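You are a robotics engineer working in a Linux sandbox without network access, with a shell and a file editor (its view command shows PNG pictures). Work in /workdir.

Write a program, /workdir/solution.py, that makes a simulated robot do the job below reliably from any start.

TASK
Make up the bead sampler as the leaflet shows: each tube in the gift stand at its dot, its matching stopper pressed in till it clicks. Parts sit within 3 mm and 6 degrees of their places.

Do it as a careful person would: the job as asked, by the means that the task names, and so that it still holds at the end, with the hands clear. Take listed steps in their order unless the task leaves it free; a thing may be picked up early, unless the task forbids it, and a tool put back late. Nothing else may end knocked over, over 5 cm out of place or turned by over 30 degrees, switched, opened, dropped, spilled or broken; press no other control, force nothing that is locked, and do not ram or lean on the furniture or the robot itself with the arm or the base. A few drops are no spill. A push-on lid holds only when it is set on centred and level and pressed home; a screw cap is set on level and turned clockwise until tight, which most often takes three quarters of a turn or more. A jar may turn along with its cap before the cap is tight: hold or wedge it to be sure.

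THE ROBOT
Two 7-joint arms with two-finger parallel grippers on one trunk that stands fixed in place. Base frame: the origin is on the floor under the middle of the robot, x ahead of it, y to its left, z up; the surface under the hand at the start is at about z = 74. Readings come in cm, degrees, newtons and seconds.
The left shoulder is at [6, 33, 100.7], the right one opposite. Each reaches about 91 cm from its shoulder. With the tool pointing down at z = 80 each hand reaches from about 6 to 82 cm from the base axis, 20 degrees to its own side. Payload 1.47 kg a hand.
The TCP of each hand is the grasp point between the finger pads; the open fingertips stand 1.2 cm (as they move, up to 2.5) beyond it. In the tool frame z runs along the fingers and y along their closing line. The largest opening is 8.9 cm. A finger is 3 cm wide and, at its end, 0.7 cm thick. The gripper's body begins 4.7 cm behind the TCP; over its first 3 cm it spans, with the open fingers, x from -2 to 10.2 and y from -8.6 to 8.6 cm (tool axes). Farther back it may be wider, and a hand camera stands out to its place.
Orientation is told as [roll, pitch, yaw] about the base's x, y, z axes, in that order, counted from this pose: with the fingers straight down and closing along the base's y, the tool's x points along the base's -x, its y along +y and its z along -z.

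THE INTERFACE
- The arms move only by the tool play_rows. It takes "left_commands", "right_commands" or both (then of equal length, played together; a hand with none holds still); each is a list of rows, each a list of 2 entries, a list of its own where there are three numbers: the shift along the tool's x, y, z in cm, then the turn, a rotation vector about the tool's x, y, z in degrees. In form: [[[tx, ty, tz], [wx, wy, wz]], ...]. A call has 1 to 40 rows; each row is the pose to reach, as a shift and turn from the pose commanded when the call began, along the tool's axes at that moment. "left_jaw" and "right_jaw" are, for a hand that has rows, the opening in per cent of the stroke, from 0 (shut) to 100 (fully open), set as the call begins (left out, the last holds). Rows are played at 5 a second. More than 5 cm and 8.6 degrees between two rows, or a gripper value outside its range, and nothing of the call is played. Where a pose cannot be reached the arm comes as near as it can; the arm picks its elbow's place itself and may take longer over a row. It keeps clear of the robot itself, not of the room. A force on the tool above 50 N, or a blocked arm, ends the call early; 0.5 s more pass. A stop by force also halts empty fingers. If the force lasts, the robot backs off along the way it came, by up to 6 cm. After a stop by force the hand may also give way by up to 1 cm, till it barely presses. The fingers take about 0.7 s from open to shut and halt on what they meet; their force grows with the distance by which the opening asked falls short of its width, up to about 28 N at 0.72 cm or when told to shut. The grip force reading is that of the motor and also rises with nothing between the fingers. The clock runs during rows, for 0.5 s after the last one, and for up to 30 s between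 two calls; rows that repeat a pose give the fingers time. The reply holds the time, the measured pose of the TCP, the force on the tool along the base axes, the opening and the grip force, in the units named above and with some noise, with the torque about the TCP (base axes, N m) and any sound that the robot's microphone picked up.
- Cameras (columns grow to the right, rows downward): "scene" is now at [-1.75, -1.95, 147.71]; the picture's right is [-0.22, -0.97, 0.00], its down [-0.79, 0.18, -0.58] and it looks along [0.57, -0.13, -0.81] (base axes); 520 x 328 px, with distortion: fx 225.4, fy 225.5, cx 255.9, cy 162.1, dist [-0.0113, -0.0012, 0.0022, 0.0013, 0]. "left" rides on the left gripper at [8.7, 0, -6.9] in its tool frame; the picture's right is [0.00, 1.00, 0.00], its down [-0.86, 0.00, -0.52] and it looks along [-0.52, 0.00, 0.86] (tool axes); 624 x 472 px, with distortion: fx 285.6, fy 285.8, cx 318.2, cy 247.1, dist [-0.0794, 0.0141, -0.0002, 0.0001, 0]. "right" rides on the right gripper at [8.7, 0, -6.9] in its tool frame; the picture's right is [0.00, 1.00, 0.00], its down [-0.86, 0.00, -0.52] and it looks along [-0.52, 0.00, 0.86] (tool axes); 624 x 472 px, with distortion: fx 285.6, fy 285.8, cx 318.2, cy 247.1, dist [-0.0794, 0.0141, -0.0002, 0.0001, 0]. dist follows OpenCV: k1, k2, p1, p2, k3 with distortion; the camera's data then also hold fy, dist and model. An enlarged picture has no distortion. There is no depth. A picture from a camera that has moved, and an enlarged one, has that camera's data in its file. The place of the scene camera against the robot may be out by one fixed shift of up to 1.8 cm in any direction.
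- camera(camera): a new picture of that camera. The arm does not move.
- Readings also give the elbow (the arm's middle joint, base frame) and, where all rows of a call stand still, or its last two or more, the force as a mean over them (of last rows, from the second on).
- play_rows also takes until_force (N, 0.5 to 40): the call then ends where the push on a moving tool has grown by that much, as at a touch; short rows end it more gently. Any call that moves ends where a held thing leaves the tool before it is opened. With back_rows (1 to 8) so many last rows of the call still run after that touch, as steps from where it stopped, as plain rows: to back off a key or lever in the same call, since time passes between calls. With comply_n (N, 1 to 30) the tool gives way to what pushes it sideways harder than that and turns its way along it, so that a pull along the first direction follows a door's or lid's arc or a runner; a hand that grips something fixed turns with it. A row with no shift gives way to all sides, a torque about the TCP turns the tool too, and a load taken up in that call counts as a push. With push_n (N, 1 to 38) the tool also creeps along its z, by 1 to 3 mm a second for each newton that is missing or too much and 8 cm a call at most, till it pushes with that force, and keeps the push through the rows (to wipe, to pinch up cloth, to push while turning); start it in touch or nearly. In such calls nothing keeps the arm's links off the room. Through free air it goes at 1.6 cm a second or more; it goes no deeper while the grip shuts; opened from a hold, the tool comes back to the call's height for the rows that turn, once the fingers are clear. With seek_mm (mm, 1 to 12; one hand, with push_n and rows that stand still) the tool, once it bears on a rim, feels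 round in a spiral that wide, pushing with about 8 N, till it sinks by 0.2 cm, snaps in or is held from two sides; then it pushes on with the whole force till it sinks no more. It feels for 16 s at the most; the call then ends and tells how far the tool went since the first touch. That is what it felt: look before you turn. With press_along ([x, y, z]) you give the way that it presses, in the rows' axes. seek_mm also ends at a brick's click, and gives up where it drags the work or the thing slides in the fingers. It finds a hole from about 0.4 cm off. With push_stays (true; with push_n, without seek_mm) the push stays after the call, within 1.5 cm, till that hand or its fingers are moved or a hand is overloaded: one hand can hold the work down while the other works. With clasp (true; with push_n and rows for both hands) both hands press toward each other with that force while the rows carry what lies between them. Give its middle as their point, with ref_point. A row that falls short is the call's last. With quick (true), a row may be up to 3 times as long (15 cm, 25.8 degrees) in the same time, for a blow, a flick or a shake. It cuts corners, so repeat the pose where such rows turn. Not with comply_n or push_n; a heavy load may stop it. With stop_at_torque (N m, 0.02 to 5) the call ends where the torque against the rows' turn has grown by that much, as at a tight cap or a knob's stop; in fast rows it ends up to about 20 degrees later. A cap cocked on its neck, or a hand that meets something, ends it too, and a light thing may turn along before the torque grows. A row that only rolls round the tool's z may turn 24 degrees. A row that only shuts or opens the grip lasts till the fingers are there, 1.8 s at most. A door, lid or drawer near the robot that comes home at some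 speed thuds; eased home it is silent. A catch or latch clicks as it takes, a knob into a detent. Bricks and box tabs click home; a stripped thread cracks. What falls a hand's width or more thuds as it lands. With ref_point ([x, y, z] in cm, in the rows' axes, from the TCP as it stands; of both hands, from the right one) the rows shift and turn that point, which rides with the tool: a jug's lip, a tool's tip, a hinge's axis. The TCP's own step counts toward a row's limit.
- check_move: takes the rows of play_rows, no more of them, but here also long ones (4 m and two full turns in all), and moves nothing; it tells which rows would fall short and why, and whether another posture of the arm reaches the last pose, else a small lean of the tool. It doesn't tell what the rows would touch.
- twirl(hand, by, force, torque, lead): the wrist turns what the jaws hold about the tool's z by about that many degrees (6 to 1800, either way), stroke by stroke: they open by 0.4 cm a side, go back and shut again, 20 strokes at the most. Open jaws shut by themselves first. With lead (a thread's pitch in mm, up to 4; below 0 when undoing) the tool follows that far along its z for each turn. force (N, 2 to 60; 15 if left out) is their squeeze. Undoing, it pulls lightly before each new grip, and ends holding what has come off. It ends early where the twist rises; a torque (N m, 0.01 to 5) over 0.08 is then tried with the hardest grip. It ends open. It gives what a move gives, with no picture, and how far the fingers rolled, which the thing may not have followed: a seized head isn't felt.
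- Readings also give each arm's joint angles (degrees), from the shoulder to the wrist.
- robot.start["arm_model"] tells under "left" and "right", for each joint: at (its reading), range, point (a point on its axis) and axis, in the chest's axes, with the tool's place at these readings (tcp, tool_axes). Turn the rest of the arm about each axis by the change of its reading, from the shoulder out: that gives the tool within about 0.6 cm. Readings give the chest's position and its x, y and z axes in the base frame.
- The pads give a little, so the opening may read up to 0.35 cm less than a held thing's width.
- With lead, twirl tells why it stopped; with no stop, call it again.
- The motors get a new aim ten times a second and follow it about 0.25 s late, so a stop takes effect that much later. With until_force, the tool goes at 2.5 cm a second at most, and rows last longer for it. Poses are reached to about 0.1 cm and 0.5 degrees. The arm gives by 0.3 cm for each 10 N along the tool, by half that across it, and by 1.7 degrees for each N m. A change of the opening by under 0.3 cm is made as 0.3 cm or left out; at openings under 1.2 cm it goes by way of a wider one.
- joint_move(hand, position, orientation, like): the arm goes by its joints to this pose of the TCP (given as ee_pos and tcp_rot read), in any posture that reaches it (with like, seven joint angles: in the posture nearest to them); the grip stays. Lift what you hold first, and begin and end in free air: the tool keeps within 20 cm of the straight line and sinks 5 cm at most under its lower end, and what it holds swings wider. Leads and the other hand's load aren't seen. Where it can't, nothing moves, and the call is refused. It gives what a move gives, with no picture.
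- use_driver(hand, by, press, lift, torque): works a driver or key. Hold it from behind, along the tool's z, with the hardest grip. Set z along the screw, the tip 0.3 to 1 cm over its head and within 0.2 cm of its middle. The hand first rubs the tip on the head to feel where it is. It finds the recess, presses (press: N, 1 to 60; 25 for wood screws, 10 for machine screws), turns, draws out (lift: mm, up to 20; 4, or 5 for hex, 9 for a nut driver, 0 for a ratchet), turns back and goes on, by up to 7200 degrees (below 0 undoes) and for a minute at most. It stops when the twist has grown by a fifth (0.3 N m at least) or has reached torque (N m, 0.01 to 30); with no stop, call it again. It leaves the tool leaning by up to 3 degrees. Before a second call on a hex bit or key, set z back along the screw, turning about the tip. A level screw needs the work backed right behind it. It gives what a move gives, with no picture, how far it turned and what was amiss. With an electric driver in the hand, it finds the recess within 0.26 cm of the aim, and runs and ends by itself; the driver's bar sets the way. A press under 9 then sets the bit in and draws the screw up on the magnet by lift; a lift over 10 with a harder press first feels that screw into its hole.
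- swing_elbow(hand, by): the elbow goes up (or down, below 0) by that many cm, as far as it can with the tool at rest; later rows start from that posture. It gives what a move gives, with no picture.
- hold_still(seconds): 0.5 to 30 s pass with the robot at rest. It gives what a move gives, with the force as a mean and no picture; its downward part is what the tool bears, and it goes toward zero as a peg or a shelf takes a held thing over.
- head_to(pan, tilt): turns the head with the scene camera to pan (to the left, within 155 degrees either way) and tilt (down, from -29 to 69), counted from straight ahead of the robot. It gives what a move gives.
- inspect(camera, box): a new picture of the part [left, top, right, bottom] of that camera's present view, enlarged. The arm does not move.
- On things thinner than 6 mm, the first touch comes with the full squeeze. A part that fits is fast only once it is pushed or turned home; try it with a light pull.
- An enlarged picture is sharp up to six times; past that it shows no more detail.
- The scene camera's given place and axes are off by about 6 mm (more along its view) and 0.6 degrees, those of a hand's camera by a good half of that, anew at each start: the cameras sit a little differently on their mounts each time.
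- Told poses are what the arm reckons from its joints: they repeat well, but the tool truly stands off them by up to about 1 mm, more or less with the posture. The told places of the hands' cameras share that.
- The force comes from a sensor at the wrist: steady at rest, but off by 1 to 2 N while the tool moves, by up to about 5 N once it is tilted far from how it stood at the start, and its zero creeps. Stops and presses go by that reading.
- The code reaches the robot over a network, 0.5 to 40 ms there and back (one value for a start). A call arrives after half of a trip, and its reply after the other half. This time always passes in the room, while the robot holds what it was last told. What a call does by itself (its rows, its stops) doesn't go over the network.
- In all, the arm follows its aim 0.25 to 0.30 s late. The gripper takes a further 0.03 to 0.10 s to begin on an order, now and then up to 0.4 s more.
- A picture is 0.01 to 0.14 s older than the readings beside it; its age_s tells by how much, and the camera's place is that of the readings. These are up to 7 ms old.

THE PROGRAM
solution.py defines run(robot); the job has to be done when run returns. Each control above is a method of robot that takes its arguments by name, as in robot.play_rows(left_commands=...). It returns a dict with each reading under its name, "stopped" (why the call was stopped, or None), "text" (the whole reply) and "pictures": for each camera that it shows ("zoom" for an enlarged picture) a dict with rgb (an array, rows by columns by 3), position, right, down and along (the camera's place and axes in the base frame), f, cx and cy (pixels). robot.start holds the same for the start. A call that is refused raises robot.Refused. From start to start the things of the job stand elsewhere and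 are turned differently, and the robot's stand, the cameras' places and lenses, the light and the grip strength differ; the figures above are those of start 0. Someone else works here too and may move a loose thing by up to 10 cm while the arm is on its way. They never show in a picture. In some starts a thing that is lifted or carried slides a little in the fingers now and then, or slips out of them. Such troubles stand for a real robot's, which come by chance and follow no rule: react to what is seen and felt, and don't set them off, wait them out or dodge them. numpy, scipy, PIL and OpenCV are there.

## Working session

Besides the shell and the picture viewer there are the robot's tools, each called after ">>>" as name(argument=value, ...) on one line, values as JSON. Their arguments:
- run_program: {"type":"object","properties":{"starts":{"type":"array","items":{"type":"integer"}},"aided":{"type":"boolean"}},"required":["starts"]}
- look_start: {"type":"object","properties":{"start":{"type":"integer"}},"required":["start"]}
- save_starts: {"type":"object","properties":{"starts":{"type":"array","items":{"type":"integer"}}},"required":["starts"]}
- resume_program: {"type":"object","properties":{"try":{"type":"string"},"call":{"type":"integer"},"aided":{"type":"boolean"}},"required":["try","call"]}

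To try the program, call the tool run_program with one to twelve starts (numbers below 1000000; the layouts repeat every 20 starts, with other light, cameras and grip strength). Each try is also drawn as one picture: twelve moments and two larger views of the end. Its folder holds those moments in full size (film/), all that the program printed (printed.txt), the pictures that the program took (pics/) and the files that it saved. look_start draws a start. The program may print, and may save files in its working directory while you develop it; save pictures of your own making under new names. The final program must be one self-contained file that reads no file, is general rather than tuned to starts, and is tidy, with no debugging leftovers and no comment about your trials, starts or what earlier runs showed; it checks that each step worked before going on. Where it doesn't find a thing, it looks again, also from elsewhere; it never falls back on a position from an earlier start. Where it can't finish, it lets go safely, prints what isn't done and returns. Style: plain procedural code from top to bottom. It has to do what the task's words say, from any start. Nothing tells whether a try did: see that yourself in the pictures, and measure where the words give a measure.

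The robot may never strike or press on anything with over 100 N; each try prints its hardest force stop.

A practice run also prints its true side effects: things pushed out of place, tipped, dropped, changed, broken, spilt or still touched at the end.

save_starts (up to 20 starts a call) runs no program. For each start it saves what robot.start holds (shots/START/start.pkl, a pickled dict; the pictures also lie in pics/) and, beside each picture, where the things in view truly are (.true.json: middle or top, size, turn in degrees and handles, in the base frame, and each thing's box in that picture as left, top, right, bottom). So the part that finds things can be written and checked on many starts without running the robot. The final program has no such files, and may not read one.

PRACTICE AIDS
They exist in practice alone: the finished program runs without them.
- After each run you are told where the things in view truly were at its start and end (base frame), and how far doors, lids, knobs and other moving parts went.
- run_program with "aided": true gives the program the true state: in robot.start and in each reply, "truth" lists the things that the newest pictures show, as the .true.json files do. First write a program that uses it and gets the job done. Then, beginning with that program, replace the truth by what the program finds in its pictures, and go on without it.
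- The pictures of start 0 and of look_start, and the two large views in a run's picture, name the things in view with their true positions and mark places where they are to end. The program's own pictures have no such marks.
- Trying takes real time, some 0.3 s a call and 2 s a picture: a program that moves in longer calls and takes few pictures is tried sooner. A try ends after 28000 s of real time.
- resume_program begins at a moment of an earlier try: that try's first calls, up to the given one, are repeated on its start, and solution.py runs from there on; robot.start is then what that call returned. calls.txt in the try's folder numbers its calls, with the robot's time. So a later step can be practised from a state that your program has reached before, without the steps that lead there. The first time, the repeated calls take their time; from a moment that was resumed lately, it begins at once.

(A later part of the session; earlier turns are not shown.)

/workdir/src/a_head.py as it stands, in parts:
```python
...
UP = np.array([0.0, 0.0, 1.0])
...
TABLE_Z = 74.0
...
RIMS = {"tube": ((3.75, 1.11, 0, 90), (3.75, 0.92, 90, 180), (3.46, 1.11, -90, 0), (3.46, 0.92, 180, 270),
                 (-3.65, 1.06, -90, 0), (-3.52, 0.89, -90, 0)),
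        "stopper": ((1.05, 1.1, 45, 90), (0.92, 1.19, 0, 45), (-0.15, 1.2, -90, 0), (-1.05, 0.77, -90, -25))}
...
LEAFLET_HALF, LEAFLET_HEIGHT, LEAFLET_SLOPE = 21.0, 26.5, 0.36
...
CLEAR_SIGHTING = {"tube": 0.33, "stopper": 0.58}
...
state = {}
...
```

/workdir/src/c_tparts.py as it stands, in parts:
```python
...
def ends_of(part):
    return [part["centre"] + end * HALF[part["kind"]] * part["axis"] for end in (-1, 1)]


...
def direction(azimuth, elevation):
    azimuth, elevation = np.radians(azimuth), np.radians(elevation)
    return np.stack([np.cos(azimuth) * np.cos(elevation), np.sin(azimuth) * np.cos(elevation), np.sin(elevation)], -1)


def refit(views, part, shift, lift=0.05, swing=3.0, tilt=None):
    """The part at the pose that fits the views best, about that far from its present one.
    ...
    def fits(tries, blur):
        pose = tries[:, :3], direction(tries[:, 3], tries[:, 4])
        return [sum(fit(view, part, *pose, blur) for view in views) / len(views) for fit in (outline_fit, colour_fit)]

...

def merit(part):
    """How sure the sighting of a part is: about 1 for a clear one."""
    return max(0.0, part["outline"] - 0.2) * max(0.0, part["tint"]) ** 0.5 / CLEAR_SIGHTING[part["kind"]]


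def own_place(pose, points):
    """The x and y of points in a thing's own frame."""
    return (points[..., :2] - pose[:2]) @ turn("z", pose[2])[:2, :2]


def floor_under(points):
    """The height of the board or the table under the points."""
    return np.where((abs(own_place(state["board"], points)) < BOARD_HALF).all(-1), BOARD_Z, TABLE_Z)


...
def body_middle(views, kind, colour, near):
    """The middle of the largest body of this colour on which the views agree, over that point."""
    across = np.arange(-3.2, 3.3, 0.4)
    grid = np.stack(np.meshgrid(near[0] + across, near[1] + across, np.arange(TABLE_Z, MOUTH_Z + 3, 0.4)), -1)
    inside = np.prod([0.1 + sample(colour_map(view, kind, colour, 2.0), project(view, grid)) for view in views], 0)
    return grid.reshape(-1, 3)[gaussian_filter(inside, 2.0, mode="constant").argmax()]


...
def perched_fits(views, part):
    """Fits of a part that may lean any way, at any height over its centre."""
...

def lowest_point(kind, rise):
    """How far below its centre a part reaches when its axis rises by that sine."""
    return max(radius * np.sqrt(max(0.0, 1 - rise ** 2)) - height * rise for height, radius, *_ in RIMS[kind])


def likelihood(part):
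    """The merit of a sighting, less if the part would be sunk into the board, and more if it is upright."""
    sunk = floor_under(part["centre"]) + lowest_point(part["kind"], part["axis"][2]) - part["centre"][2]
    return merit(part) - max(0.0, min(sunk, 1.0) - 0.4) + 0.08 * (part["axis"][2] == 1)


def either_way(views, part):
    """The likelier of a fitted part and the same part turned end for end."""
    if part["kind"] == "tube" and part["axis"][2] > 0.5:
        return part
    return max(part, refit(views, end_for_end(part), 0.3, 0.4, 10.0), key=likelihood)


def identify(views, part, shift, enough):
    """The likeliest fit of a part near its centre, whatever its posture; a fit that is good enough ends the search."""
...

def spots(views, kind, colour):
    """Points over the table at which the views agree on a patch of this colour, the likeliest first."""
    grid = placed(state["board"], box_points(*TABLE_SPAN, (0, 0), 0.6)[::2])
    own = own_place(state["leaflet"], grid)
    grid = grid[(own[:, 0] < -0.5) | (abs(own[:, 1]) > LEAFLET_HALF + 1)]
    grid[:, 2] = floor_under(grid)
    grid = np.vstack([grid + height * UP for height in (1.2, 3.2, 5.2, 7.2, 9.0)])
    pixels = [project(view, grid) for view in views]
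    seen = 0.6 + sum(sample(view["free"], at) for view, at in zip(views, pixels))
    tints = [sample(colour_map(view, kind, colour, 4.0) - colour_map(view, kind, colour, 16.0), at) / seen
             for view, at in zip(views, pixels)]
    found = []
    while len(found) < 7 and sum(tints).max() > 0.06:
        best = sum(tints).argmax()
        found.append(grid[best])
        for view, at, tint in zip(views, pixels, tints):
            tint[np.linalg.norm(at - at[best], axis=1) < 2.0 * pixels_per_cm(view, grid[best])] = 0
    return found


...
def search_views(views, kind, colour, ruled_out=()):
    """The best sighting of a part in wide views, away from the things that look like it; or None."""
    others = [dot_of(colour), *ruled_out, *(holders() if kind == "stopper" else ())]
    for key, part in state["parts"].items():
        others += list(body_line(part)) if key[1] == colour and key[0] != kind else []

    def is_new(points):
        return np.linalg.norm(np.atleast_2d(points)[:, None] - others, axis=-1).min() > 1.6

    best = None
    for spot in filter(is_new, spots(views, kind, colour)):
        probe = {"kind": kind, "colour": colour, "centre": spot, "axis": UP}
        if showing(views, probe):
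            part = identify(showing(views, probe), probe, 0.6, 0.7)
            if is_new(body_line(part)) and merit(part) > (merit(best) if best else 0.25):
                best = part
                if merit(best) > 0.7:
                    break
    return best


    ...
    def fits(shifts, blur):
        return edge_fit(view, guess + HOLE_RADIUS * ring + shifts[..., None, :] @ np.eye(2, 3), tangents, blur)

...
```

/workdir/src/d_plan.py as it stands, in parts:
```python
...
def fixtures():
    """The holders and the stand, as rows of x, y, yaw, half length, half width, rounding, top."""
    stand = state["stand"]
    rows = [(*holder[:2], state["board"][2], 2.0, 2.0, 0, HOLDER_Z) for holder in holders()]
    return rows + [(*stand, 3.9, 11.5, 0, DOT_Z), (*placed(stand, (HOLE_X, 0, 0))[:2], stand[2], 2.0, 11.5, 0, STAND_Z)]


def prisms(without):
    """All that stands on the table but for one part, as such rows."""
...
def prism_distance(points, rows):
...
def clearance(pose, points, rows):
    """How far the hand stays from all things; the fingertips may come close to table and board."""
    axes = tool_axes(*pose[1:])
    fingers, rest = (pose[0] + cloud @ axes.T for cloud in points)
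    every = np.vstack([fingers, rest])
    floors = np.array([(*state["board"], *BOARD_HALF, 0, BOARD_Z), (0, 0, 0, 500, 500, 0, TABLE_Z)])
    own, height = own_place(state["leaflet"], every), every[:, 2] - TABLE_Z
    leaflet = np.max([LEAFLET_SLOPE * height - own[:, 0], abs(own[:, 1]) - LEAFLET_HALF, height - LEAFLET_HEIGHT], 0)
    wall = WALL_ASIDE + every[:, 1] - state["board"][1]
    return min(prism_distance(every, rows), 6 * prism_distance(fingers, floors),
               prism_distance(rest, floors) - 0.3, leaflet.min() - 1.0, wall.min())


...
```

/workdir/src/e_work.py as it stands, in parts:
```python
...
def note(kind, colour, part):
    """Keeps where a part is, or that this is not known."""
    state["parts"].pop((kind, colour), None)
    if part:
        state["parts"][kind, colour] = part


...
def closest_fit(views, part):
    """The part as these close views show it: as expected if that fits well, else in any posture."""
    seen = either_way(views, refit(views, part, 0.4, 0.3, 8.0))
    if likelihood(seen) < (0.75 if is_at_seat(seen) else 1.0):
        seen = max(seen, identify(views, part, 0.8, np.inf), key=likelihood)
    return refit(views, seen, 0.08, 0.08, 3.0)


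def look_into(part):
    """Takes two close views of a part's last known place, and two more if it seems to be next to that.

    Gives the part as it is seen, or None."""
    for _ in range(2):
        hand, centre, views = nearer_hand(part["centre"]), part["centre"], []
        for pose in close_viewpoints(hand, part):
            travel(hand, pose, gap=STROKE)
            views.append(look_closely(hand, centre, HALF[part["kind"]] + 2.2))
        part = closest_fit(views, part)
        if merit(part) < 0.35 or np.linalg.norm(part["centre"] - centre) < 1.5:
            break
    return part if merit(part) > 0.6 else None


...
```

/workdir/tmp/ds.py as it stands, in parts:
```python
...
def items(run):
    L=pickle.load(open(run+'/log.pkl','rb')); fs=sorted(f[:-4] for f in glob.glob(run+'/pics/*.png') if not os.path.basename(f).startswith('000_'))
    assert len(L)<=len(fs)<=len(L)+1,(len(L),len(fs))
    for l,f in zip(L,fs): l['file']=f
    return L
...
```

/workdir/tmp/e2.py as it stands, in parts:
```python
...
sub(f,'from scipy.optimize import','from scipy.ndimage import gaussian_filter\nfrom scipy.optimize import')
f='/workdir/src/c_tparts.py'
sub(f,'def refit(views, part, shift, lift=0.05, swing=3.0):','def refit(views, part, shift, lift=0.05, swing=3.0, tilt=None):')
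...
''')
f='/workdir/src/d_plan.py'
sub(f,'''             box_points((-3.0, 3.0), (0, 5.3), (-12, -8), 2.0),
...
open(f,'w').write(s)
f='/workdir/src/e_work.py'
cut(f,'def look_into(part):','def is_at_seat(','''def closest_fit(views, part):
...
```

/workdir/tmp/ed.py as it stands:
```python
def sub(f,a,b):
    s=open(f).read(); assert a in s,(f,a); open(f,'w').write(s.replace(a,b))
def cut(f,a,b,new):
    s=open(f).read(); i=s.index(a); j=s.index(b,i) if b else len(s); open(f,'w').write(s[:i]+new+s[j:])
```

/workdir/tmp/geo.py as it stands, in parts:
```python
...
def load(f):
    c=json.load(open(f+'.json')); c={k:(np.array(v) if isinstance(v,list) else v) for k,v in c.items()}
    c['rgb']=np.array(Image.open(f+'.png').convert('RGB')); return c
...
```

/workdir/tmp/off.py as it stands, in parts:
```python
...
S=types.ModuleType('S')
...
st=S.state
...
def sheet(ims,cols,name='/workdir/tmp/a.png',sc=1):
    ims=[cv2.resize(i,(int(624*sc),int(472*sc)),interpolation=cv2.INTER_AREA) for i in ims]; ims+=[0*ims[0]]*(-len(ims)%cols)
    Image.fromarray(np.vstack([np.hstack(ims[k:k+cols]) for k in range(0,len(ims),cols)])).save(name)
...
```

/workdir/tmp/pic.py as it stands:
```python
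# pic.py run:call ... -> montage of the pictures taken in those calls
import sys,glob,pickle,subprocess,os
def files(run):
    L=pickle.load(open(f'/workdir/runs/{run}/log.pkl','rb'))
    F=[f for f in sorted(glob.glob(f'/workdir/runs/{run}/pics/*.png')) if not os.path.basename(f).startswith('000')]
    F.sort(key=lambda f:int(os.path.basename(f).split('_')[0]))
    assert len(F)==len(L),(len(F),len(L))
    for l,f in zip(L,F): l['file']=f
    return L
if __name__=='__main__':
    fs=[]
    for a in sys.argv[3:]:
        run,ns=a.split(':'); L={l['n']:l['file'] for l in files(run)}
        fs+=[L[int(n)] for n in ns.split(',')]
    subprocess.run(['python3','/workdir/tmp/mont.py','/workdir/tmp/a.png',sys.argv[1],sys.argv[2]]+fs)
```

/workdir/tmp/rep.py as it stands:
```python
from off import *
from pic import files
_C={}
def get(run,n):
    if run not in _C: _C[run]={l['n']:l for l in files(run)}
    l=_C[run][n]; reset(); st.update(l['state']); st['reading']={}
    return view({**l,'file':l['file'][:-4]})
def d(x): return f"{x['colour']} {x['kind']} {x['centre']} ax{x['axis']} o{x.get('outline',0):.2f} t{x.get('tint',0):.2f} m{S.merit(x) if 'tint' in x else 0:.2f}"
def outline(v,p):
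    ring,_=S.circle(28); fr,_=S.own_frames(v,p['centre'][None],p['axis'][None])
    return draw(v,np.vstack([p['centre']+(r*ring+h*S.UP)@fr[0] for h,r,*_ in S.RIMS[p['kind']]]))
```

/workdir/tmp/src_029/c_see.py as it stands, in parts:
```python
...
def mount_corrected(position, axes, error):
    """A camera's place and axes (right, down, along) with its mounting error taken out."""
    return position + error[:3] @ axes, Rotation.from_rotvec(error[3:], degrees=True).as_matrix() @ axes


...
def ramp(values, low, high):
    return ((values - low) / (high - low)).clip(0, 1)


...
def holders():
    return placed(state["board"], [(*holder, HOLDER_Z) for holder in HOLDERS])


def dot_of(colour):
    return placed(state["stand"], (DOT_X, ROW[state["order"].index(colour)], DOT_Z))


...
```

```bash
cd /workdir/tmp; nproc; cat > t22.py <<'EOF'
from rep import *
from multiprocessing import Pool
cv2.setNumThreads(1)
def job(a):
    run,ns,guess,old=a
    vs=[get(run,n) for n in ns]
    t=time.process_time(); new=S.closest_fit(vs,guess)
    return run,ns,guess,old,new,time.process_time()-t
jobs=[]
for run in sorted(glob.glob('/workdir/runs/'+sys.argv[1]+'_*')):
    run=os.path.basename(run); A=pickle.load(open(f'/workdir/runs/{run}/fits.pkl','rb')); G={}
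    for name,by,n,a,r in A:
        if name=='refit' and by in('look_into','closest_fit'): G.setdefault(tuple(n),[]).append((a[0],r))
    jobs+=[(run,ns,g[0][0],g[-1][1]) for ns,g in G.items()]
R=Pool().map(job,jobs,1); pickle.dump(R,open('t22.pkl','wb'))
same=0; seen=set()
for run,ns,g,o,n,t in R:
    if np.linalg.norm(o['centre']-n['centre'])<0.2 and o['axis']@n['axis']>0.99 and (S.merit(o)>0.6)==(S.merit(n)>0.6) or max(S.merit(o),S.merit(n))<0.35: same+=1
    else: print(run[-3:],ns,d(o),'->',d(n).split(' ',2)[2],'%.1f'%t)
print(same,len(R),np.mean([r[-1] for r in R]))
EOF
OMP_NUM_THREADS=1 OPENBLAS_NUM_THREADS=1 python3 t22.py 031
```

```text
2
129 (115, 118) orange tube [47.66  6.71 77.84] ax[ 0.09 -0.99  0.14] o0.50 t0.49 m0.64 -> [47.06  5.19 82.57] ax[0. 0. 1.] o0.81 t0.73 m1.58 6.0
129 (122, 125) orange tube [46.96  4.92 81.08] ax[0. 0. 1.] o0.24 t0.57 m0.09 -> [47.06  5.08 82.45] ax[0. 0. 1.] o0.77 t0.77 m1.52 5.4
140 (285, 288) orange stopper [52.91 -7.55 83.94] ax[0. 0. 1.] o0.43 t0.90 m0.37 -> [53.09 -7.32 84.16] ax[-0.51 -0.79  0.34] o0.58 t0.92 m0.63 5.3
140 (320, 322) orange stopper [55.37 -6.47 78.3 ] ax[ 0.37  0.19 -0.91] o0.41 t0.69 m0.30 -> [55.96 -6.21 76.79] ax[-0.37 -0.18  0.91] o0.46 t0.69 m0.37 3.3
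140 (359, 362) yellow stopper [ 49.45 -11.71  77.66] ax[ 0.93 -0.02  0.37] o0.53 t0.28 m0.30 -> [ 52.55 -13.86  84.08] ax[-0.08 -0.74  0.67] o0.80 t0.87 m0.97 5.2
140 (388, 390) yellow stopper [ 53.06 -14.46  83.48] ax[-0.45  0.68  0.57] o0.49 t0.82 m0.45 -> [ 52.88 -14.36  83.42] ax[-0.02  0.57  0.82] o0.50 t0.88 m0.49 4.9
141 (932, 934) blue stopper [ 58.02 -10.41  79.87] ax[0.69 0.72 0.03] o0.50 t0.14 m0.19 -> [ 60.07 -12.49  85.55] ax[ 0.73  0.68 -0.02] o0.54 t0.47 m0.40 4.6
142 (146, 148) red tube [59.39  6.42 77.96] ax[-1.    0.04  0.07] o0.51 t0.42 m0.61 -> [57.75  5.14 81.66] ax[-0.01 -0.41  0.91] o0.88 t0.61 m1.61 4.3
142 (157, 160) red tube [56.96  5.7  81.04] ax[ 0.97  0.13 -0.18] o0.51 t0.31 m0.53 -> [57.89  5.08 81.65] ax[-0.02 -0.4   0.92] o0.79 t0.75 m1.54 4.3
142 (192, 194) red tube [56.56  6.27 79.31] ax[ 0.94  0.03 -0.33] o0.45 t0.52 m0.54 -> [57.88  5.11 81.54] ax[-0.04 -0.4   0.91] o0.74 t0.71 m1.39 3.9
142 (226, 228) red tube [57.51  8.37 76.82] ax[-0.59 -0.81 -0.06] o0.34 t0.11 m0.13 -> [57.87  5.1  81.6 ] ax[-0.03 -0.4   0.92] o0.70 t0.72 m1.30 3.5
142 (241, 243) red tube [56.79  6.42 78.  ] ax[1.   0.02 0.06] o0.58 t0.50 m0.81 -> [57.87  5.1  81.64] ax[-0.02 -0.41  0.91] o0.77 t0.66 m1.40 4.0
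142 (253, 255) red tube [60.1   6.09 82.61] ax[0.89 0.43 0.17] o0.52 t0.38 m0.60 -> [57.81  5.19 81.67] ax[-0.01 -0.39  0.92] o0.87 t0.64 m1.61 4.3
142 (263, 265) red tube [59.27  5.65 78.17] ax[ 0.99 -0.07  0.13] o0.42 t0.40 m0.42 -> [57.72  5.16 81.65] ax[ 0.01 -0.4   0.92] o0.86 t0.58 m1.52 4.0
142 (296, 298) red tube [56.36  6.32 79.14] ax[ 0.95  0.   -0.3 ] o0.44 t0.45 m0.49 -> [57.84  5.1  81.62] ax[-0.01 -0.4   0.91] o0.71 t0.74 m1.32 3.1
144 (111, 113) orange tube [52.34 -4.47 76.05] ax[-0.89 -0.42 -0.15] o0.41 t0.36 m0.39 -> [54.76 -5.49 77.94] ax[-0.05 -0.8   0.6 ] o0.47 t0.26 m0.41 4.3
144 (216, 218) red stopper [ 48.92 -17.43  75.7 ] ax[-0.49  0.65  0.59] o0.51 t0.93 m0.51 -> [ 48.73 -17.17  76.33] ax[-0.    0.02 -1.  ] o0.83 t0.97 m1.07 3.3
144 (324, 326) yellow stopper [ 59.08 -22.54  75.66] ax[0. 0. 1.] o0.77 t0.97 m0.96 -> [ 59.1  -22.56  76.34] ax[-0. -0. -1.] o0.85 t0.97 m1.11 0.5
145 (56, 58) blue tube [44.04  9.56 76.3 ] ax[-0.8  -0.6   0.01] o0.59 t0.95 m1.14 -> [51.46 11.   79.29] ax[0. 0. 1.] o0.86 t0.08 m0.55 3.5
161 180 2.2553969856888885
```

```bash
cd /workdir/tmp; cat > t23.py <<'EOF'
from rep import *
R=pickle.load(open('t22.pkl','rb'))
ims=[]
for key in ((285,288),(359,362),(388,390),(111,113)):
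    run,ns,g,o,n,t=[r for r in R if r[1]==key and (r[0][-3:]=='140' or key==(111,113) and r[0][-3:]=='144')][0]
    vs=[get(run,k) for k in ns]
    print(key,'guess',g['centre'],'middle',S.body_middle(vs,g['kind'],g['colour'],g['centre']))
    for f in S.perched_fits(vs,g): print('   ',d(f))
    if key==(285,288): print(d(S.refit(vs,{**g,'centre':np.array([53,-7.7,84.3]),'axis':S.direction(90.,60.)},0.2,0.2,20.,8.)))
    ims+=[outline(v,n) for v in vs]
sheet(ims,4,sc=0.6)
EOF
python3 t23.py
```

```text
(285, 288) guess [53.07 -7.87 83.65] middle [53.47 -7.07 83.6 ]
    orange stopper [53.06 -7.34 84.19] ax[-0.41 -0.82  0.4 ] o0.55 t0.92 m0.58
    orange stopper [53.1  -7.59 83.97] ax[-0.36  0.02  0.93] o0.53 t0.95 m0.55
    orange stopper [53.08 -7.57 83.85] ax[-0.25  0.04  0.97] o0.54 t0.94 m0.57
    orange stopper [53.09 -7.32 84.16] ax[-0.52 -0.78  0.34] o0.58 t0.92 m0.63
    orange stopper [53.1  -7.53 83.94] ax[ 0.25  0.97 -0.  ] o0.47 t0.94 m0.45
    orange stopper [53.1  -7.32 84.15] ax[-0.52 -0.79  0.34] o0.58 t0.92 m0.63
orange stopper [52.94 -7.64 84.3 ] ax[-0.12  0.65  0.75] o0.73 t0.96 m0.89
(359, 362) guess [ 53.04 -12.07  83.65] middle [ 52.64 -14.07  84.  ]
    yellow stopper [ 52.56 -13.86  84.07] ax[-0.09 -0.72  0.68] o0.81 t0.86 m0.97
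    yellow stopper [ 52.57 -13.87  84.08] ax[-0.09 -0.73  0.68] o0.80 t0.87 m0.97
    yellow stopper [ 52.57 -13.86  84.07] ax[-0.09 -0.72  0.68] o0.81 t0.86 m0.97
    yellow stopper [ 52.57 -13.86  84.08] ax[-0.09 -0.73  0.68] o0.81 t0.87 m0.97
    yellow stopper [ 52.54 -13.88  84.13] ax[-0.07 -0.79  0.6 ] o0.75 t0.94 m0.92
    yellow stopper [ 52.56 -13.86  84.07] ax[-0.09 -0.72  0.69] o0.81 t0.86 m0.97
(388, 390) guess [ 53.62 -14.8   82.88] middle [ 52.82 -14.4   83.6 ]
    yellow stopper [ 52.86 -14.35  83.43] ax[-0.01  0.58  0.81] o0.50 t0.88 m0.49
    yellow stopper [ 52.86 -14.35  83.44] ax[0.   0.59 0.81] o0.50 t0.88 m0.48
    yellow stopper [ 52.86 -14.32  83.5 ] ax[-0.01  0.58  0.81] o0.48 t0.90 m0.45
    yellow stopper [ 52.76 -14.34  83.77] ax[0.25 0.76 0.6 ] o0.42 t0.91 m0.37
    yellow stopper [ 52.88 -14.38  83.78] ax[-0.34  0.79  0.51] o0.47 t0.89 m0.44
    yellow stopper [ 52.62 -13.96  84.17] ax[ 0.31 -0.49 -0.81] o0.38 t0.90 m0.30
(111, 113) guess [ 53.02 -16.27  79.75] middle [ 53.02 -16.27  79.6 ]
    green tube [ 53.01 -16.34  79.75] ax[-0.    0.01  1.  ] o0.87 t0.73 m1.75
    green tube [ 53.06 -16.38  79.74] ax[-0.02  0.02  1.  ] o0.87 t0.74 m1.75
    green tube [ 53.06 -16.39  79.74] ax[-0.02  0.02  1.  ] o0.87 t0.73 m1.74
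    green tube [ 53.06 -16.39  79.74] ax[-0.02  0.02  1.  ] o0.87 t0.73 m1.74
    green tube [ 53.   -16.33  79.74] ax[0. 0. 1.] o0.87 t0.73 m1.74
    green tube [ 52.92 -16.29  79.73] ax[ 0.02 -0.01  1.  ] o0.87 t0.71 m1.70
```

View /workdir/tmp/a.png

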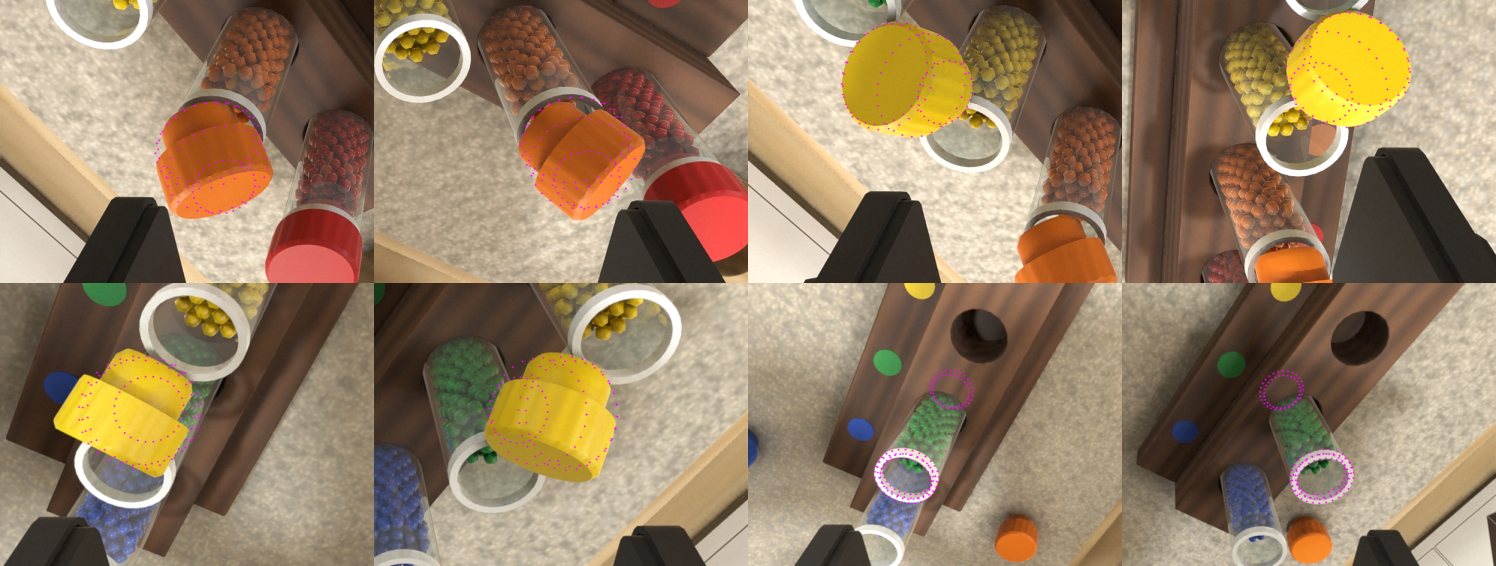

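```bash
cd /workdir/tmp; cat > e3.py <<'EOF'
from ed import *
f='/workdir/src/c_tparts.py'
sub(f,'''    return max(0.0, part["outline"] - 0.2) * max(0.0, part["tint"]) ** 0.5 / CLEAR_SIGHTING[part["kind"]]
''','''    coloured = max(0.0, part["tint"]) ** 0.5 * np.clip(part["tint"] / 0.25, 0, 1)
    return max(0.0, part["outline"] - 0.2) * coloured / CLEAR_SIGHTING[part["kind"]]
''')
sub(f,'''def spots(views''','''def turned_every_way(views, part):
    """The likeliest fit of a part whose place is known better than its axis."""
    axes = [direction(azimuth, elevation) for azimuth in range(0, 360, 45) for elevation in (-55, -15, 20, 55)]
    return max(part, *(refit(views, {**part, "axis": axis}, 0.3, 0.3, 20.0, 15.0) for axis in axes), key=likelihood)


def spots(views''')
f='/workdir/src/e_work.py'
sub(f,'''        seen = max(seen, identify(views, part, 0.8, np.inf), key=likelihood)
''','''        seen = max(seen, identify(views, part, 0.8, 1.1), key=likelihood)
    if part["kind"] == "stopper" and 0.2 < likelihood(seen) < 0.8:
        seen = turned_every_way(views, seen)
''')
EOF
python3 e3.py; OMP_NUM_THREADS=1 OPENBLAS_NUM_THREADS=1 python3 t22.py 031 | grep -v '^142'; OMP_NUM_THREADS=1 OPENBLAS_NUM_THREADS=1 python3 t22.py '02[68]'
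```

```text
129 (115, 118) orange tube [47.66  6.71 77.84] ax[ 0.09 -0.99  0.14] o0.50 t0.49 m0.64 -> [47.06  5.19 82.57] ax[0. 0. 1.] o0.81 t0.73 m1.58 1.5
129 (122, 125) orange tube [46.96  4.92 81.08] ax[0. 0. 1.] o0.24 t0.57 m0.09 -> [47.06  5.08 82.43] ax[0. 0. 1.] o0.77 t0.77 m1.53 1.5
140 (285, 288) orange stopper [52.91 -7.55 83.94] ax[0. 0. 1.] o0.43 t0.90 m0.37 -> [52.94 -7.65 84.3 ] ax[-0.12  0.66  0.74] o0.73 t0.96 m0.89 7.4
140 (320, 322) orange stopper [55.37 -6.47 78.3 ] ax[ 0.37  0.19 -0.91] o0.41 t0.69 m0.30 -> [55.76 -6.3  77.15] ax[-0.34 -0.19  0.92] o0.47 t0.68 m0.38 6.4
140 (359, 362) yellow stopper [ 49.45 -11.71  77.66] ax[ 0.93 -0.02  0.37] o0.53 t0.28 m0.30 -> [ 52.55 -13.86  84.08] ax[-0.08 -0.74  0.67] o0.80 t0.87 m0.97 5.0
140 (388, 390) yellow stopper [ 53.06 -14.46  83.48] ax[-0.45  0.68  0.57] o0.49 t0.82 m0.45 -> [ 52.73 -14.04  83.96] ax[-0.06 -0.73  0.68] o0.69 t0.98 m0.84 9.5
141 (769, 771) blue stopper [ 62.68 -11.82  77.32] ax[-0.36 -0.93  0.04] o0.18 t0.00 m0.00 -> [ 57.71 -11.41  82.69] ax[ 0.18 -0.98 -0.11] o0.52 t0.44 m0.37 8.2
141 (932, 934) blue stopper [ 58.02 -10.41  79.87] ax[0.69 0.72 0.03] o0.50 t0.14 m0.11 -> [ 60.16 -12.52  85.65] ax[ 0.76  0.65 -0.05] o0.51 t0.49 m0.38 7.6
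144 (111, 113) orange tube [52.34 -4.47 76.05] ax[-0.89 -0.42 -0.15] o0.41 t0.36 m0.39 -> [54.76 -5.49 77.94] ax[-0.05 -0.8   0.6 ] o0.47 t0.26 m0.41 4.1
144 (216, 218) red stopper [ 48.92 -17.43  75.7 ] ax[-0.49  0.65  0.59] o0.51 t0.93 m0.51 -> [ 48.73 -17.17  76.33] ax[-0.    0.02 -1.  ] o0.83 t0.97 m1.07 3.2
144 (311, 313) yellow stopper [57.85 -6.61 80.86] ax[-0.96 -0.07  0.28] o0.35 t0.50 m0.18 -> [58.07 -6.79 80.64] ax[ 0.97  0.23 -0.03] o0.49 t0.49 m0.35 7.8
144 (324, 326) yellow stopper [ 59.08 -22.54  75.66] ax[0. 0. 1.] o0.77 t0.97 m0.96 -> [ 59.1  -22.56  76.34] ax[-0. -0. -1.] o0.85 t0.97 m1.11 0.5
145 (56, 58) blue tube [44.04  9.56 76.3 ] ax[-0.8  -0.6   0.01] o0.59 t0.95 m1.14 -> [51.46 11.   79.29] ax[0. 0. 1.] o0.86 t0.08 m0.17 4.0
145 (517, 520) red stopper [ 37.28 -11.91  76.08] ax[-0.21  0.33  0.92] o0.51 t0.93 m0.51 -> [ 37.16 -11.72  76.5 ] ax[ 0.46 -0.83  0.32] o0.77 t0.97 m0.96 7.6
158 180 2.436613874233333
124 (224, 226) green stopper [ 59.7  -39.51  76.36] ax[-0.65  0.6   0.46] o0.59 t0.93 m0.65 -> [ 59.43 -39.26  76.26] ax[0. 0. 1.] o0.72 t0.96 m0.88 3.5
145 (201, 203) orange stopper [51.59 16.76 76.54] ax[-0.11 -0.27  0.96] o0.77 t0.62 m0.77 -> [51.51 16.51 76.69] ax[-0.06 -0.11  0.99] o0.80 t0.60 m0.81 5.1
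145 (225, 227) orange stopper [51.45 16.53 76.74] ax[-0.01 -0.13  0.99] o0.81 t0.59 m0.80 -> [51.59 16.59 76.68] ax[-0.16 -0.13  0.98] o0.78 t0.65 m0.80 5.0
145 (231, 233) orange stopper [51.5  16.54 76.71] ax[-0.08 -0.11  0.99] o0.82 t0.62 m0.85 -> [51.64 16.73 76.62] ax[-0.17 -0.28  0.94] o0.80 t0.68 m0.86 5.2
145 (237, 239) orange stopper [51.47 16.48 76.7 ] ax[-0.04 -0.07  1.  ] o0.80 t0.66 m0.83 -> [51.6  16.63 76.62] ax[-0.14 -0.17  0.98] o0.79 t0.67 m0.83 4.4
145 (327, 329) orange stopper [51.49 16.49 76.7 ] ax[-0.04 -0.07  1.  ] o0.80 t0.66 m0.84 -> [51.67 16.54 76.75] ax[-0.24 -0.12  0.96] o0.80 t0.69 m0.85 4.7
145 (339, 341) orange stopper [51.49 16.48 76.7 ] ax[-0.04 -0.07  1.  ] o0.79 t0.64 m0.81 -> [51.66 16.73 76.6 ] ax[-0.16 -0.29  0.94] o0.80 t0.65 m0.83 4.7
145 (363, 365) orange stopper [51.48 16.49 76.7 ] ax[-0.04 -0.07  1.  ] o0.81 t0.60 m0.82 -> [51.6  16.63 76.63] ax[-0.15 -0.16  0.98] o0.81 t0.63 m0.83 5.0
145 (369, 371) orange stopper [51.47 16.46 76.7 ] ax[-0.04 -0.07  1.  ] o0.77 t0.66 m0.80 -> [51.64 16.57 76.7 ] ax[-0.22 -0.15  0.96] o0.78 t0.65 m0.81 4.5
145 (405, 407) orange stopper [51.5  16.46 76.7 ] ax[-0.04 -0.07  1.  ] o0.77 t0.66 m0.80 -> [51.63 16.62 76.63] ax[-0.15 -0.16  0.98] o0.78 t0.67 m0.82 4.7
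145 (441, 443) orange stopper [51.48 16.49 76.7 ] ax[-0.04 -0.07  1.  ] o0.75 t0.66 m0.78 -> [51.63 16.65 76.62] ax[-0.15 -0.18  0.97] o0.79 t0.67 m0.83 4.8
147 158 1.5586729942405064
```

```bash
cd /workdir/tmp; cat > e4.py <<'EOF'
from ed import *
f='/workdir/src/c_tparts.py'
cut(f,'def lowest_point(','def either_way(','')
cut(f,'def merit(part):','def own_place(','''def lowest_point(kind, rise):
    """How far below its centre a part reaches when its axis rises by that sine."""
    return max(radius * np.sqrt(max(0.0, 1 - rise ** 2)) - height * rise for height, radius, *_ in RIMS[kind])


def merit(part):
    """How sure the sighting of a part is: about 1 for a clear one, less where it would be sunk into something."""
    kind, centre, tint = part["kind"], part["centre"], max(0.0, part["tint"])
    sunk = floor_under(centre) + lowest_point(kind, part["axis"][2]) - centre[2]
    solid = ramp(sunk, 1.4, 0.4) * ramp(prism_distance(centre[None], np.array(fixtures())), -0.5, 0.0)
    return max(0.0, part["outline"] - 0.2) * tint ** 0.5 * min(1.0, tint / 0.25) * solid / CLEAR_SIGHTING[kind]


def likelihood(part):
    """The merit, with a little more for a part that stands upright."""
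    return merit(part) + 0.08 * (part["axis"][2] == 1)


''')
sub(f,'''    others = [dot_of(colour), *ruled_out, *(holders() if kind == "stopper" else ())]
''','''    others = [dot_of(colour), *ruled_out, *(holders() - 0.5 * UP if kind == "stopper" else ())]
''')
EOF
python3 e4.py; cat > t24.py <<'EOF'
from rep import *
from multiprocessing import Pool
cv2.setNumThreads(1)
def job(run):
    L=files(run); ns=[l['n'] for l in L if 'survey' in l['by']][:14]
    last=[l['n'] for l in L if l['n']>ns[-1]][0]
    get(run,last); s0=dict(st); vs=[get(run,n) for n in ns]; st.update(s0); old=st['parts']; st['parts']={}
    for v in vs: v['position'],v['axes']=S.mount_corrected(*v['told'],st['mount'][v['camera']])
    out=[]; t=time.process_time(); ms=[]
    for kind in('stopper','tube'):
        for c in S.COLOURS:
            p=S.search_views(vs,kind,c); S.note(kind,c,p); o=old.get((kind,c)); ms.append(S.merit(p) if p else 0)
            if not p or not o or np.linalg.norm(p['centre']-o['centre'])>0.4 or p['axis']@o['axis']<0.98: out.append(f"   {o and d(o)} -> {p and d(p)}")
    return '\n'.join([f"{run} {time.process_time()-t:.0f}s min {min(ms):.2f}"]+out)
for r in Pool().imap(job,[os.path.basename(r) for r in sorted(glob.glob('/workdir/runs/'+sys.argv[1]+'_*'))]): print(r)
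EOF
OMP_NUM_THREADS=1 OPENBLAS_NUM_THREADS=1 python3 t24.py '0[23][168]' 2>&1 | tail -50
```

```text
021_start112 9s min 0.80
021_start113 17s min 0.76
   red tube [64.85 14.92 78.83] ax[0. 0. 1.] o0.58 t0.23 m0.50 -> red tube [ 79.39 -11.44  81.29] ax[-0.86 -0.02  0.51] o0.53 t0.57 m0.76
021_start115 9s min 0.85
021_start116 8s min 0.90
021_start117 9s min 0.98
021_start118 8s min 0.96
026_start120 13s min 0.72
   orange tube [49.63 21.83 79.13] ax[0. 0. 1.] o0.75 t0.38 m1.02 -> orange tube [ 72.67 -27.93  79.47] ax[-0.74  0.36  0.57] o0.68 t0.65 m1.17
   green tube [56.53  5.94 79.3 ] ax[0. 0. 1.] o0.84 t0.45 m1.31 -> green tube [ 70.83 -33.57  80.66] ax[-0.71  0.42  0.56] o0.48 t0.70 m0.72
026_start121 11s min 0.99
   yellow tube [50.94 13.29 79.01] ax[0. 0. 1.] o0.81 t0.15 m0.44 -> yellow tube [ 82.37 -20.56  79.51] ax[-0.77  0.37  0.52] o0.74 t0.74 m1.41
026_start122 12s min 0.79
   green tube [58.33 16.26 79.12] ax[0. 0. 1.] o0.72 t0.23 m0.70 -> green tube [ 80.15 -18.57  81.45] ax[ 0.79 -0.38 -0.48] o0.55 t0.55 m0.79
026_start123 9s min 0.81
026_start124 30s min 0.72
   orange tube [47.38 17.45 78.95] ax[0. 0. 1.] o0.70 t0.11 m0.22 -> orange tube [ 81.54 -13.06  80.31] ax[ 0.84 -0.14 -0.52] o0.52 t0.56 m0.72
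   yellow tube [45.02 12.64 79.01] ax[0. 0. 1.] o0.77 t0.18 m0.51 -> yellow tube [ 79.13 -15.73  81.82] ax[ 0.82 -0.28 -0.5 ] o0.58 t0.48 m0.79
026_start125 18s min 0.71
   orange tube [35.25 21.62 78.89] ax[0. 0. 1.] o0.75 t0.28 m0.89 -> orange tube [ 69.43 -22.09  80.42] ax[-0.78  0.36  0.51] o0.59 t0.73 m1.01
   yellow tube [37.92  8.51 78.7 ] ax[0. 0. 1.] o0.81 t0.27 m0.97 -> yellow tube [ 68.84 -25.51  79.79] ax[0.58 0.15 0.8 ] o0.62 t0.30 m0.71
028_start127 9s min 0.78
028_start129 25s min 0.71
   blue tube [ 8.5  34.97 75.08] ax[-0.73 -0.68  0.04] o0.74 t0.37 m0.98 -> blue tube [ 71.13 -20.93  80.56] ax[0.54 0.2  0.82] o0.63 t0.30 m0.71
028_start132 13s min 0.84
   red tube [51.52 16.58 79.4 ] ax[0. 0. 1.] o0.82 t0.41 m1.20 -> red tube [ 67.32 -20.2   81.07] ax[-0.75  0.35  0.56] o0.57 t0.55 m0.84
   orange tube [42.58 25.06 78.96] ax[0. 0. 1.] o0.76 t0.28 m0.90 -> orange tube [ 69.07 -24.59  79.9 ] ax[-0.72  0.37  0.59] o0.72 t0.76 m1.38
   green tube [51.53 11.09 79.3 ] ax[0. 0. 1.] o0.82 t0.41 m1.19 -> green tube [ 70.01 -32.31  79.08] ax[-0.7   0.5   0.51] o0.78 t0.76 m1.52
028_start136 59s min 0.62
   orange tube [49.7  20.36 78.99] ax[0. 0. 1.] o0.63 t0.23 m0.59 -> orange tube [ 70.19 -13.63  81.12] ax[ 0.79 -0.09 -0.6 ] o0.46 t0.62 m0.62
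028_start143 13s min 0.82
   orange tube [33.77 26.92 78.69] ax[0. 0. 1.] o0.74 t0.30 m0.89 -> orange tube [ 67.69 -21.51  78.94] ax[-0.71  0.41  0.57] o0.79 t0.72 m1.52
   blue tube [53.78 30.29 79.2 ] ax[0. 0. 1.] o0.53 t0.38 m0.62 -> blue tube [54.06 31.05 79.46] ax[-0.11 -0.26  0.96] o0.60 t0.53 m0.89
028_start145 12s min 0.86
   yellow tube [37.95  8.56 78.98] ax[0. 0. 1.] o0.83 t0.32 m1.09 -> yellow tube [ 70.73 -25.5   79.87] ax[-0.73  0.32  0.6 ] o0.80 t0.72 m1.54
031_start129 27s min 0.72
   blue tube [51.73 35.92 75.17] ax[-0.05 -1.    0.08] o0.38 t0.86 m0.50 -> blue tube [ 72.04 -20.71  81.28] ax[-0.79  0.29  0.54] o0.57 t0.68 m0.92
031_start140 9s min 0.82
   blue tube [58.04 20.53 79.63] ax[0. 0. 1.] o0.57 t0.34 m0.66 -> blue tube [58.23 20.73 79.13] ax[0. 0. 1.] o0.65 t0.36 m0.82
031_start141 9s min 0.94
031_start142 9s min 0.95
031_start144 23s min 0.71
   orange tube [47.44 17.53 78.89] ax[0. 0. 1.] o0.76 t0.20 m0.59 -> orange tube [ 79.15 -13.05  78.48] ax[-0.78 -0.01 -0.62] o0.64 t0.29 m0.71
031_start145 11s min 0.90
   yellow tube [37.92  8.53 78.99] ax[0. 0. 1.] o0.84 t0.34 m1.14 -> yellow tube [ 71.04 -25.79  79.66] ax[-0.73  0.33  0.6 ] o0.81 t0.73 m1.58
```

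```bash
cd /workdir/tmp; cat > e5.py <<'EOF'
from ed import *
f='/workdir/src/c_tparts.py'
cut(f,'def merit(part):','def likelihood(','''def leaflet_distance(points):
    own, height = own_place(state["leaflet"], points), points[:, 2] - TABLE_Z
    return np.max([LEAFLET_SLOPE * height - own[:, 0], abs(own[:, 1]) - LEAFLET_HALF, height - LEAFLET_HEIGHT], 0)


def plausibility(part):
    """1 for a pose at which the part can rest; less where it would be sunk into something, or afloat."""
    centre = part["centre"][None]
    sunk = floor_under(centre)[0] + lowest_point(part["kind"], part["axis"][2]) - centre[0, 2]
    beside = min(prism_distance(centre, np.array(fixtures())), leaflet_distance(centre)[0])
    support = prism_distance(np.array(ends_of(part)), prisms((part["kind"], part["colour"])))
    return ramp(sunk, 1.4, 0.4) * ramp(beside, -0.5, 0.0) * max(ramp(sunk, -2.0, -1.0), ramp(support, 2.5, 1.5))


def merit(part):
    """How sure the sighting of a part is: about 1 for a clear one."""
    seen = max(0.0, part["outline"] - 0.2) * max(0.0, part["tint"]) ** 0.5
    return seen * plausibility(part) / CLEAR_SIGHTING[part["kind"]]


''')
sub(f,'''    own = own_place(state["leaflet"], grid)
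    grid = grid[(own[:, 0] < -0.5) | (abs(own[:, 1]) > LEAFLET_HALF + 1)]
    grid[:, 2] = floor_under(grid)
    grid = np.vstack([grid + height * UP for height in (1.2, 3.2, 5.2, 7.2, 9.0)])
''','''    grid[:, 2] = floor_under(grid)
    grid = grid[leaflet_distance(grid) > 0.7]
    over_stand = grid[(abs(own_place(state["stand"], grid)) < (5.0, 13.0)).all(1)]
    grid = np.vstack([grid + 1.2 * UP, grid + 3.8 * UP] + [over_stand + height * UP for height in (6.4, 8.8)])
''')
f='/workdir/src/d_plan.py'
sub(f,'''    own, height = own_place(state["leaflet"], every), every[:, 2] - TABLE_Z
    leaflet = np.max([LEAFLET_SLOPE * height - own[:, 0], abs(own[:, 1]) - LEAFLET_HALF, height - LEAFLET_HEIGHT], 0)
''','')
sub(f,'leaflet.min() - 1.0','leaflet_distance(every).min() - 1.0')
sub('/workdir/src/e_work.py','return part if merit(part) > 0.6 else None','return part if merit(part) > 0.6 and part["tint"] > 0.2 else None')
EOF
python3 e5.py; OMP_NUM_THREADS=1 OPENBLAS_NUM_THREADS=1 python3 t24.py '0[23][168]' 2>&1 | tail -50
```

```text
021_start112 7s min 0.80
021_start113 18s min 0.64
021_start115 7s min 0.85
021_start116 7s min 0.90
021_start117 6s min 0.72
021_start118 7s min 0.96
026_start120 7s min 0.83
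026_start121 7s min 0.72
026_start122 7s min 0.76
026_start123 7s min 0.96
026_start124 25s min 0.50
026_start125 7s min 0.89
028_start127 7s min 0.86
028_start129 31s min 0.52
   blue tube [ 8.5  34.97 75.08] ax[-0.73 -0.68  0.04] o0.74 t0.37 m0.98 -> blue tube [51.6  35.81 75.38] ax[-0.07 -0.99  0.14] o0.39 t0.84 m0.52
028_start132 7s min 0.90
028_start136 31s min 0.63
028_start143 7s min 0.76
028_start145 8s min 0.86
031_start129 35s min 0.55
031_start140 13s min 0.87
   blue tube [58.04 20.53 79.63] ax[0. 0. 1.] o0.57 t0.34 m0.66 -> blue tube [58.16 20.66 79.23] ax[0. 0. 1.] o0.74 t0.34 m0.96
031_start141 7s min 0.94
031_start142 7s min 0.95
031_start144 8s min 0.75
031_start145 13s min 0.90
```

```bash
cd /workdir; python3 - <<'EOF'
import json,glob
print(json.load(open(glob.glob('/workdir/shots/0/pics/*left*.true.json')[0])) if glob.glob('/workdir/shots/0/pics/*left*.true.json') else glob.glob('/workdir/shots/0/**',recursive=True))
EOF
```

```text
{'time_s': 0.0, 'things': [{'name': 'red bead tube', 'centre': [53.0, 12.7, 78.9], 'size': [2.2, 2.2, 7.5], 'yaw': 47.0, 'tilt': 0, 'foot_top_z': [75.2, 82.7], 'box': [337, 239, 357, 278]}, {'name': 'orange bead tube', 'centre': [49.6, 21.9, 78.9], 'size': [2.2, 2.2, 7.5], 'yaw': 4.0, 'tilt': 0, 'foot_top_z': [75.2, 82.7], 'box': [398, 220, 427, 258]}, {'name': 'yellow bead tube', 'centre': [42.6, 8.9, 78.9], 'size': [2.2, 2.2, 7.5], 'yaw': -55.0, 'tilt': 0, 'foot_top_z': [75.2, 82.7], 'box': [313, 175, 330, 210]}, {'name': 'green bead tube', 'centre': [56.5, 6.0, 79.2], 'size': [2.2, 2.2, 7.5], 'yaw': -90.0, 'tilt': 0, 'foot_top_z': [75.5, 83.0], 'box': [293, 265, 310, 299]}, {'name': 'blue bead tube', 'centre': [58.2, 20.8, 78.9], 'size': [2.2, 2.2, 7.5], 'yaw': -30.0, 'tilt': 0, 'foot_top_z': [75.2, 82.7], 'box': [384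, 266, 408, 306]}, {'name': 'red stopper', 'centre': [42.6, -36.7, 76.2], 'size': [2.4, 2.4, 2.1], 'yaw': -99.0, 'tilt': 0, 'foot_top_z': [75.2, 77.3], 'box': [4, 181, 28, 200]}, {'name': 'orange stopper', 'centre': [60.0, -23.1, 76.2], 'size': [2.4, 2.4, 2.1], 'yaw': 119.0, 'tilt': 0, 'foot_top_z': [75.2, 77.3], 'box': [128, 275, 145, 291]}, {'name': 'yellow stopper', 'centre': [50.5, -32.3, 76.2], 'size': [2.4, 2.4, 2.1], 'yaw': 127.0, 'tilt': 0, 'foot_top_z': [75.2, 77.3], 'box': [54, 227, 76, 244]}, {'name': 'green stopper', 'centre': [58.6, -37.5, 76.2], 'size': [2.4, 2.4, 2.1], 'yaw': -156.0, 'tilt': 0, 'foot_top_z': [75.2, 77.3], 'box': [49, 268, 69, 284]}, {'name': 'blue stopper', 'centre': [44.2, -25.3, 76.2], 'size': [2.4, 2.4, 2.1], 'yaw': -36.0, 'tilt': 0, 'foot_top_z': [75.2, 77.3], 'box': [78, 189, 101, 208]}, {'name': 'walnut gift stand', 'centre': [52.5, -12.0, 77.0], 'size': [23.0, 7.8, 3.6], 'yaw': -90.0, 'tilt': 0, 'foot_top_z': [75.2, 78.8], 'box': [108, 220, 264, 268]}, {'name': 'cream project board', 'centre': [50.0, -12.0, 75.8], 'size': [68.0, 30.0, 3.6], 'yaw': -90.0, 'tilt': 0, 'foot_top_z': [74.0, 77.6], 'box': [-17, 125, 421, 300]}, {'name': 'leaflet', 'centre': [77.6, -20.4, 87.3], 'size': [42.0, 19.3, 26.5], 'yaw': -90.0, 'tilt': 0, 'foot_top_z': [74.0, 100.5], 'box': [-10, 304, 285, 508]}]}
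```

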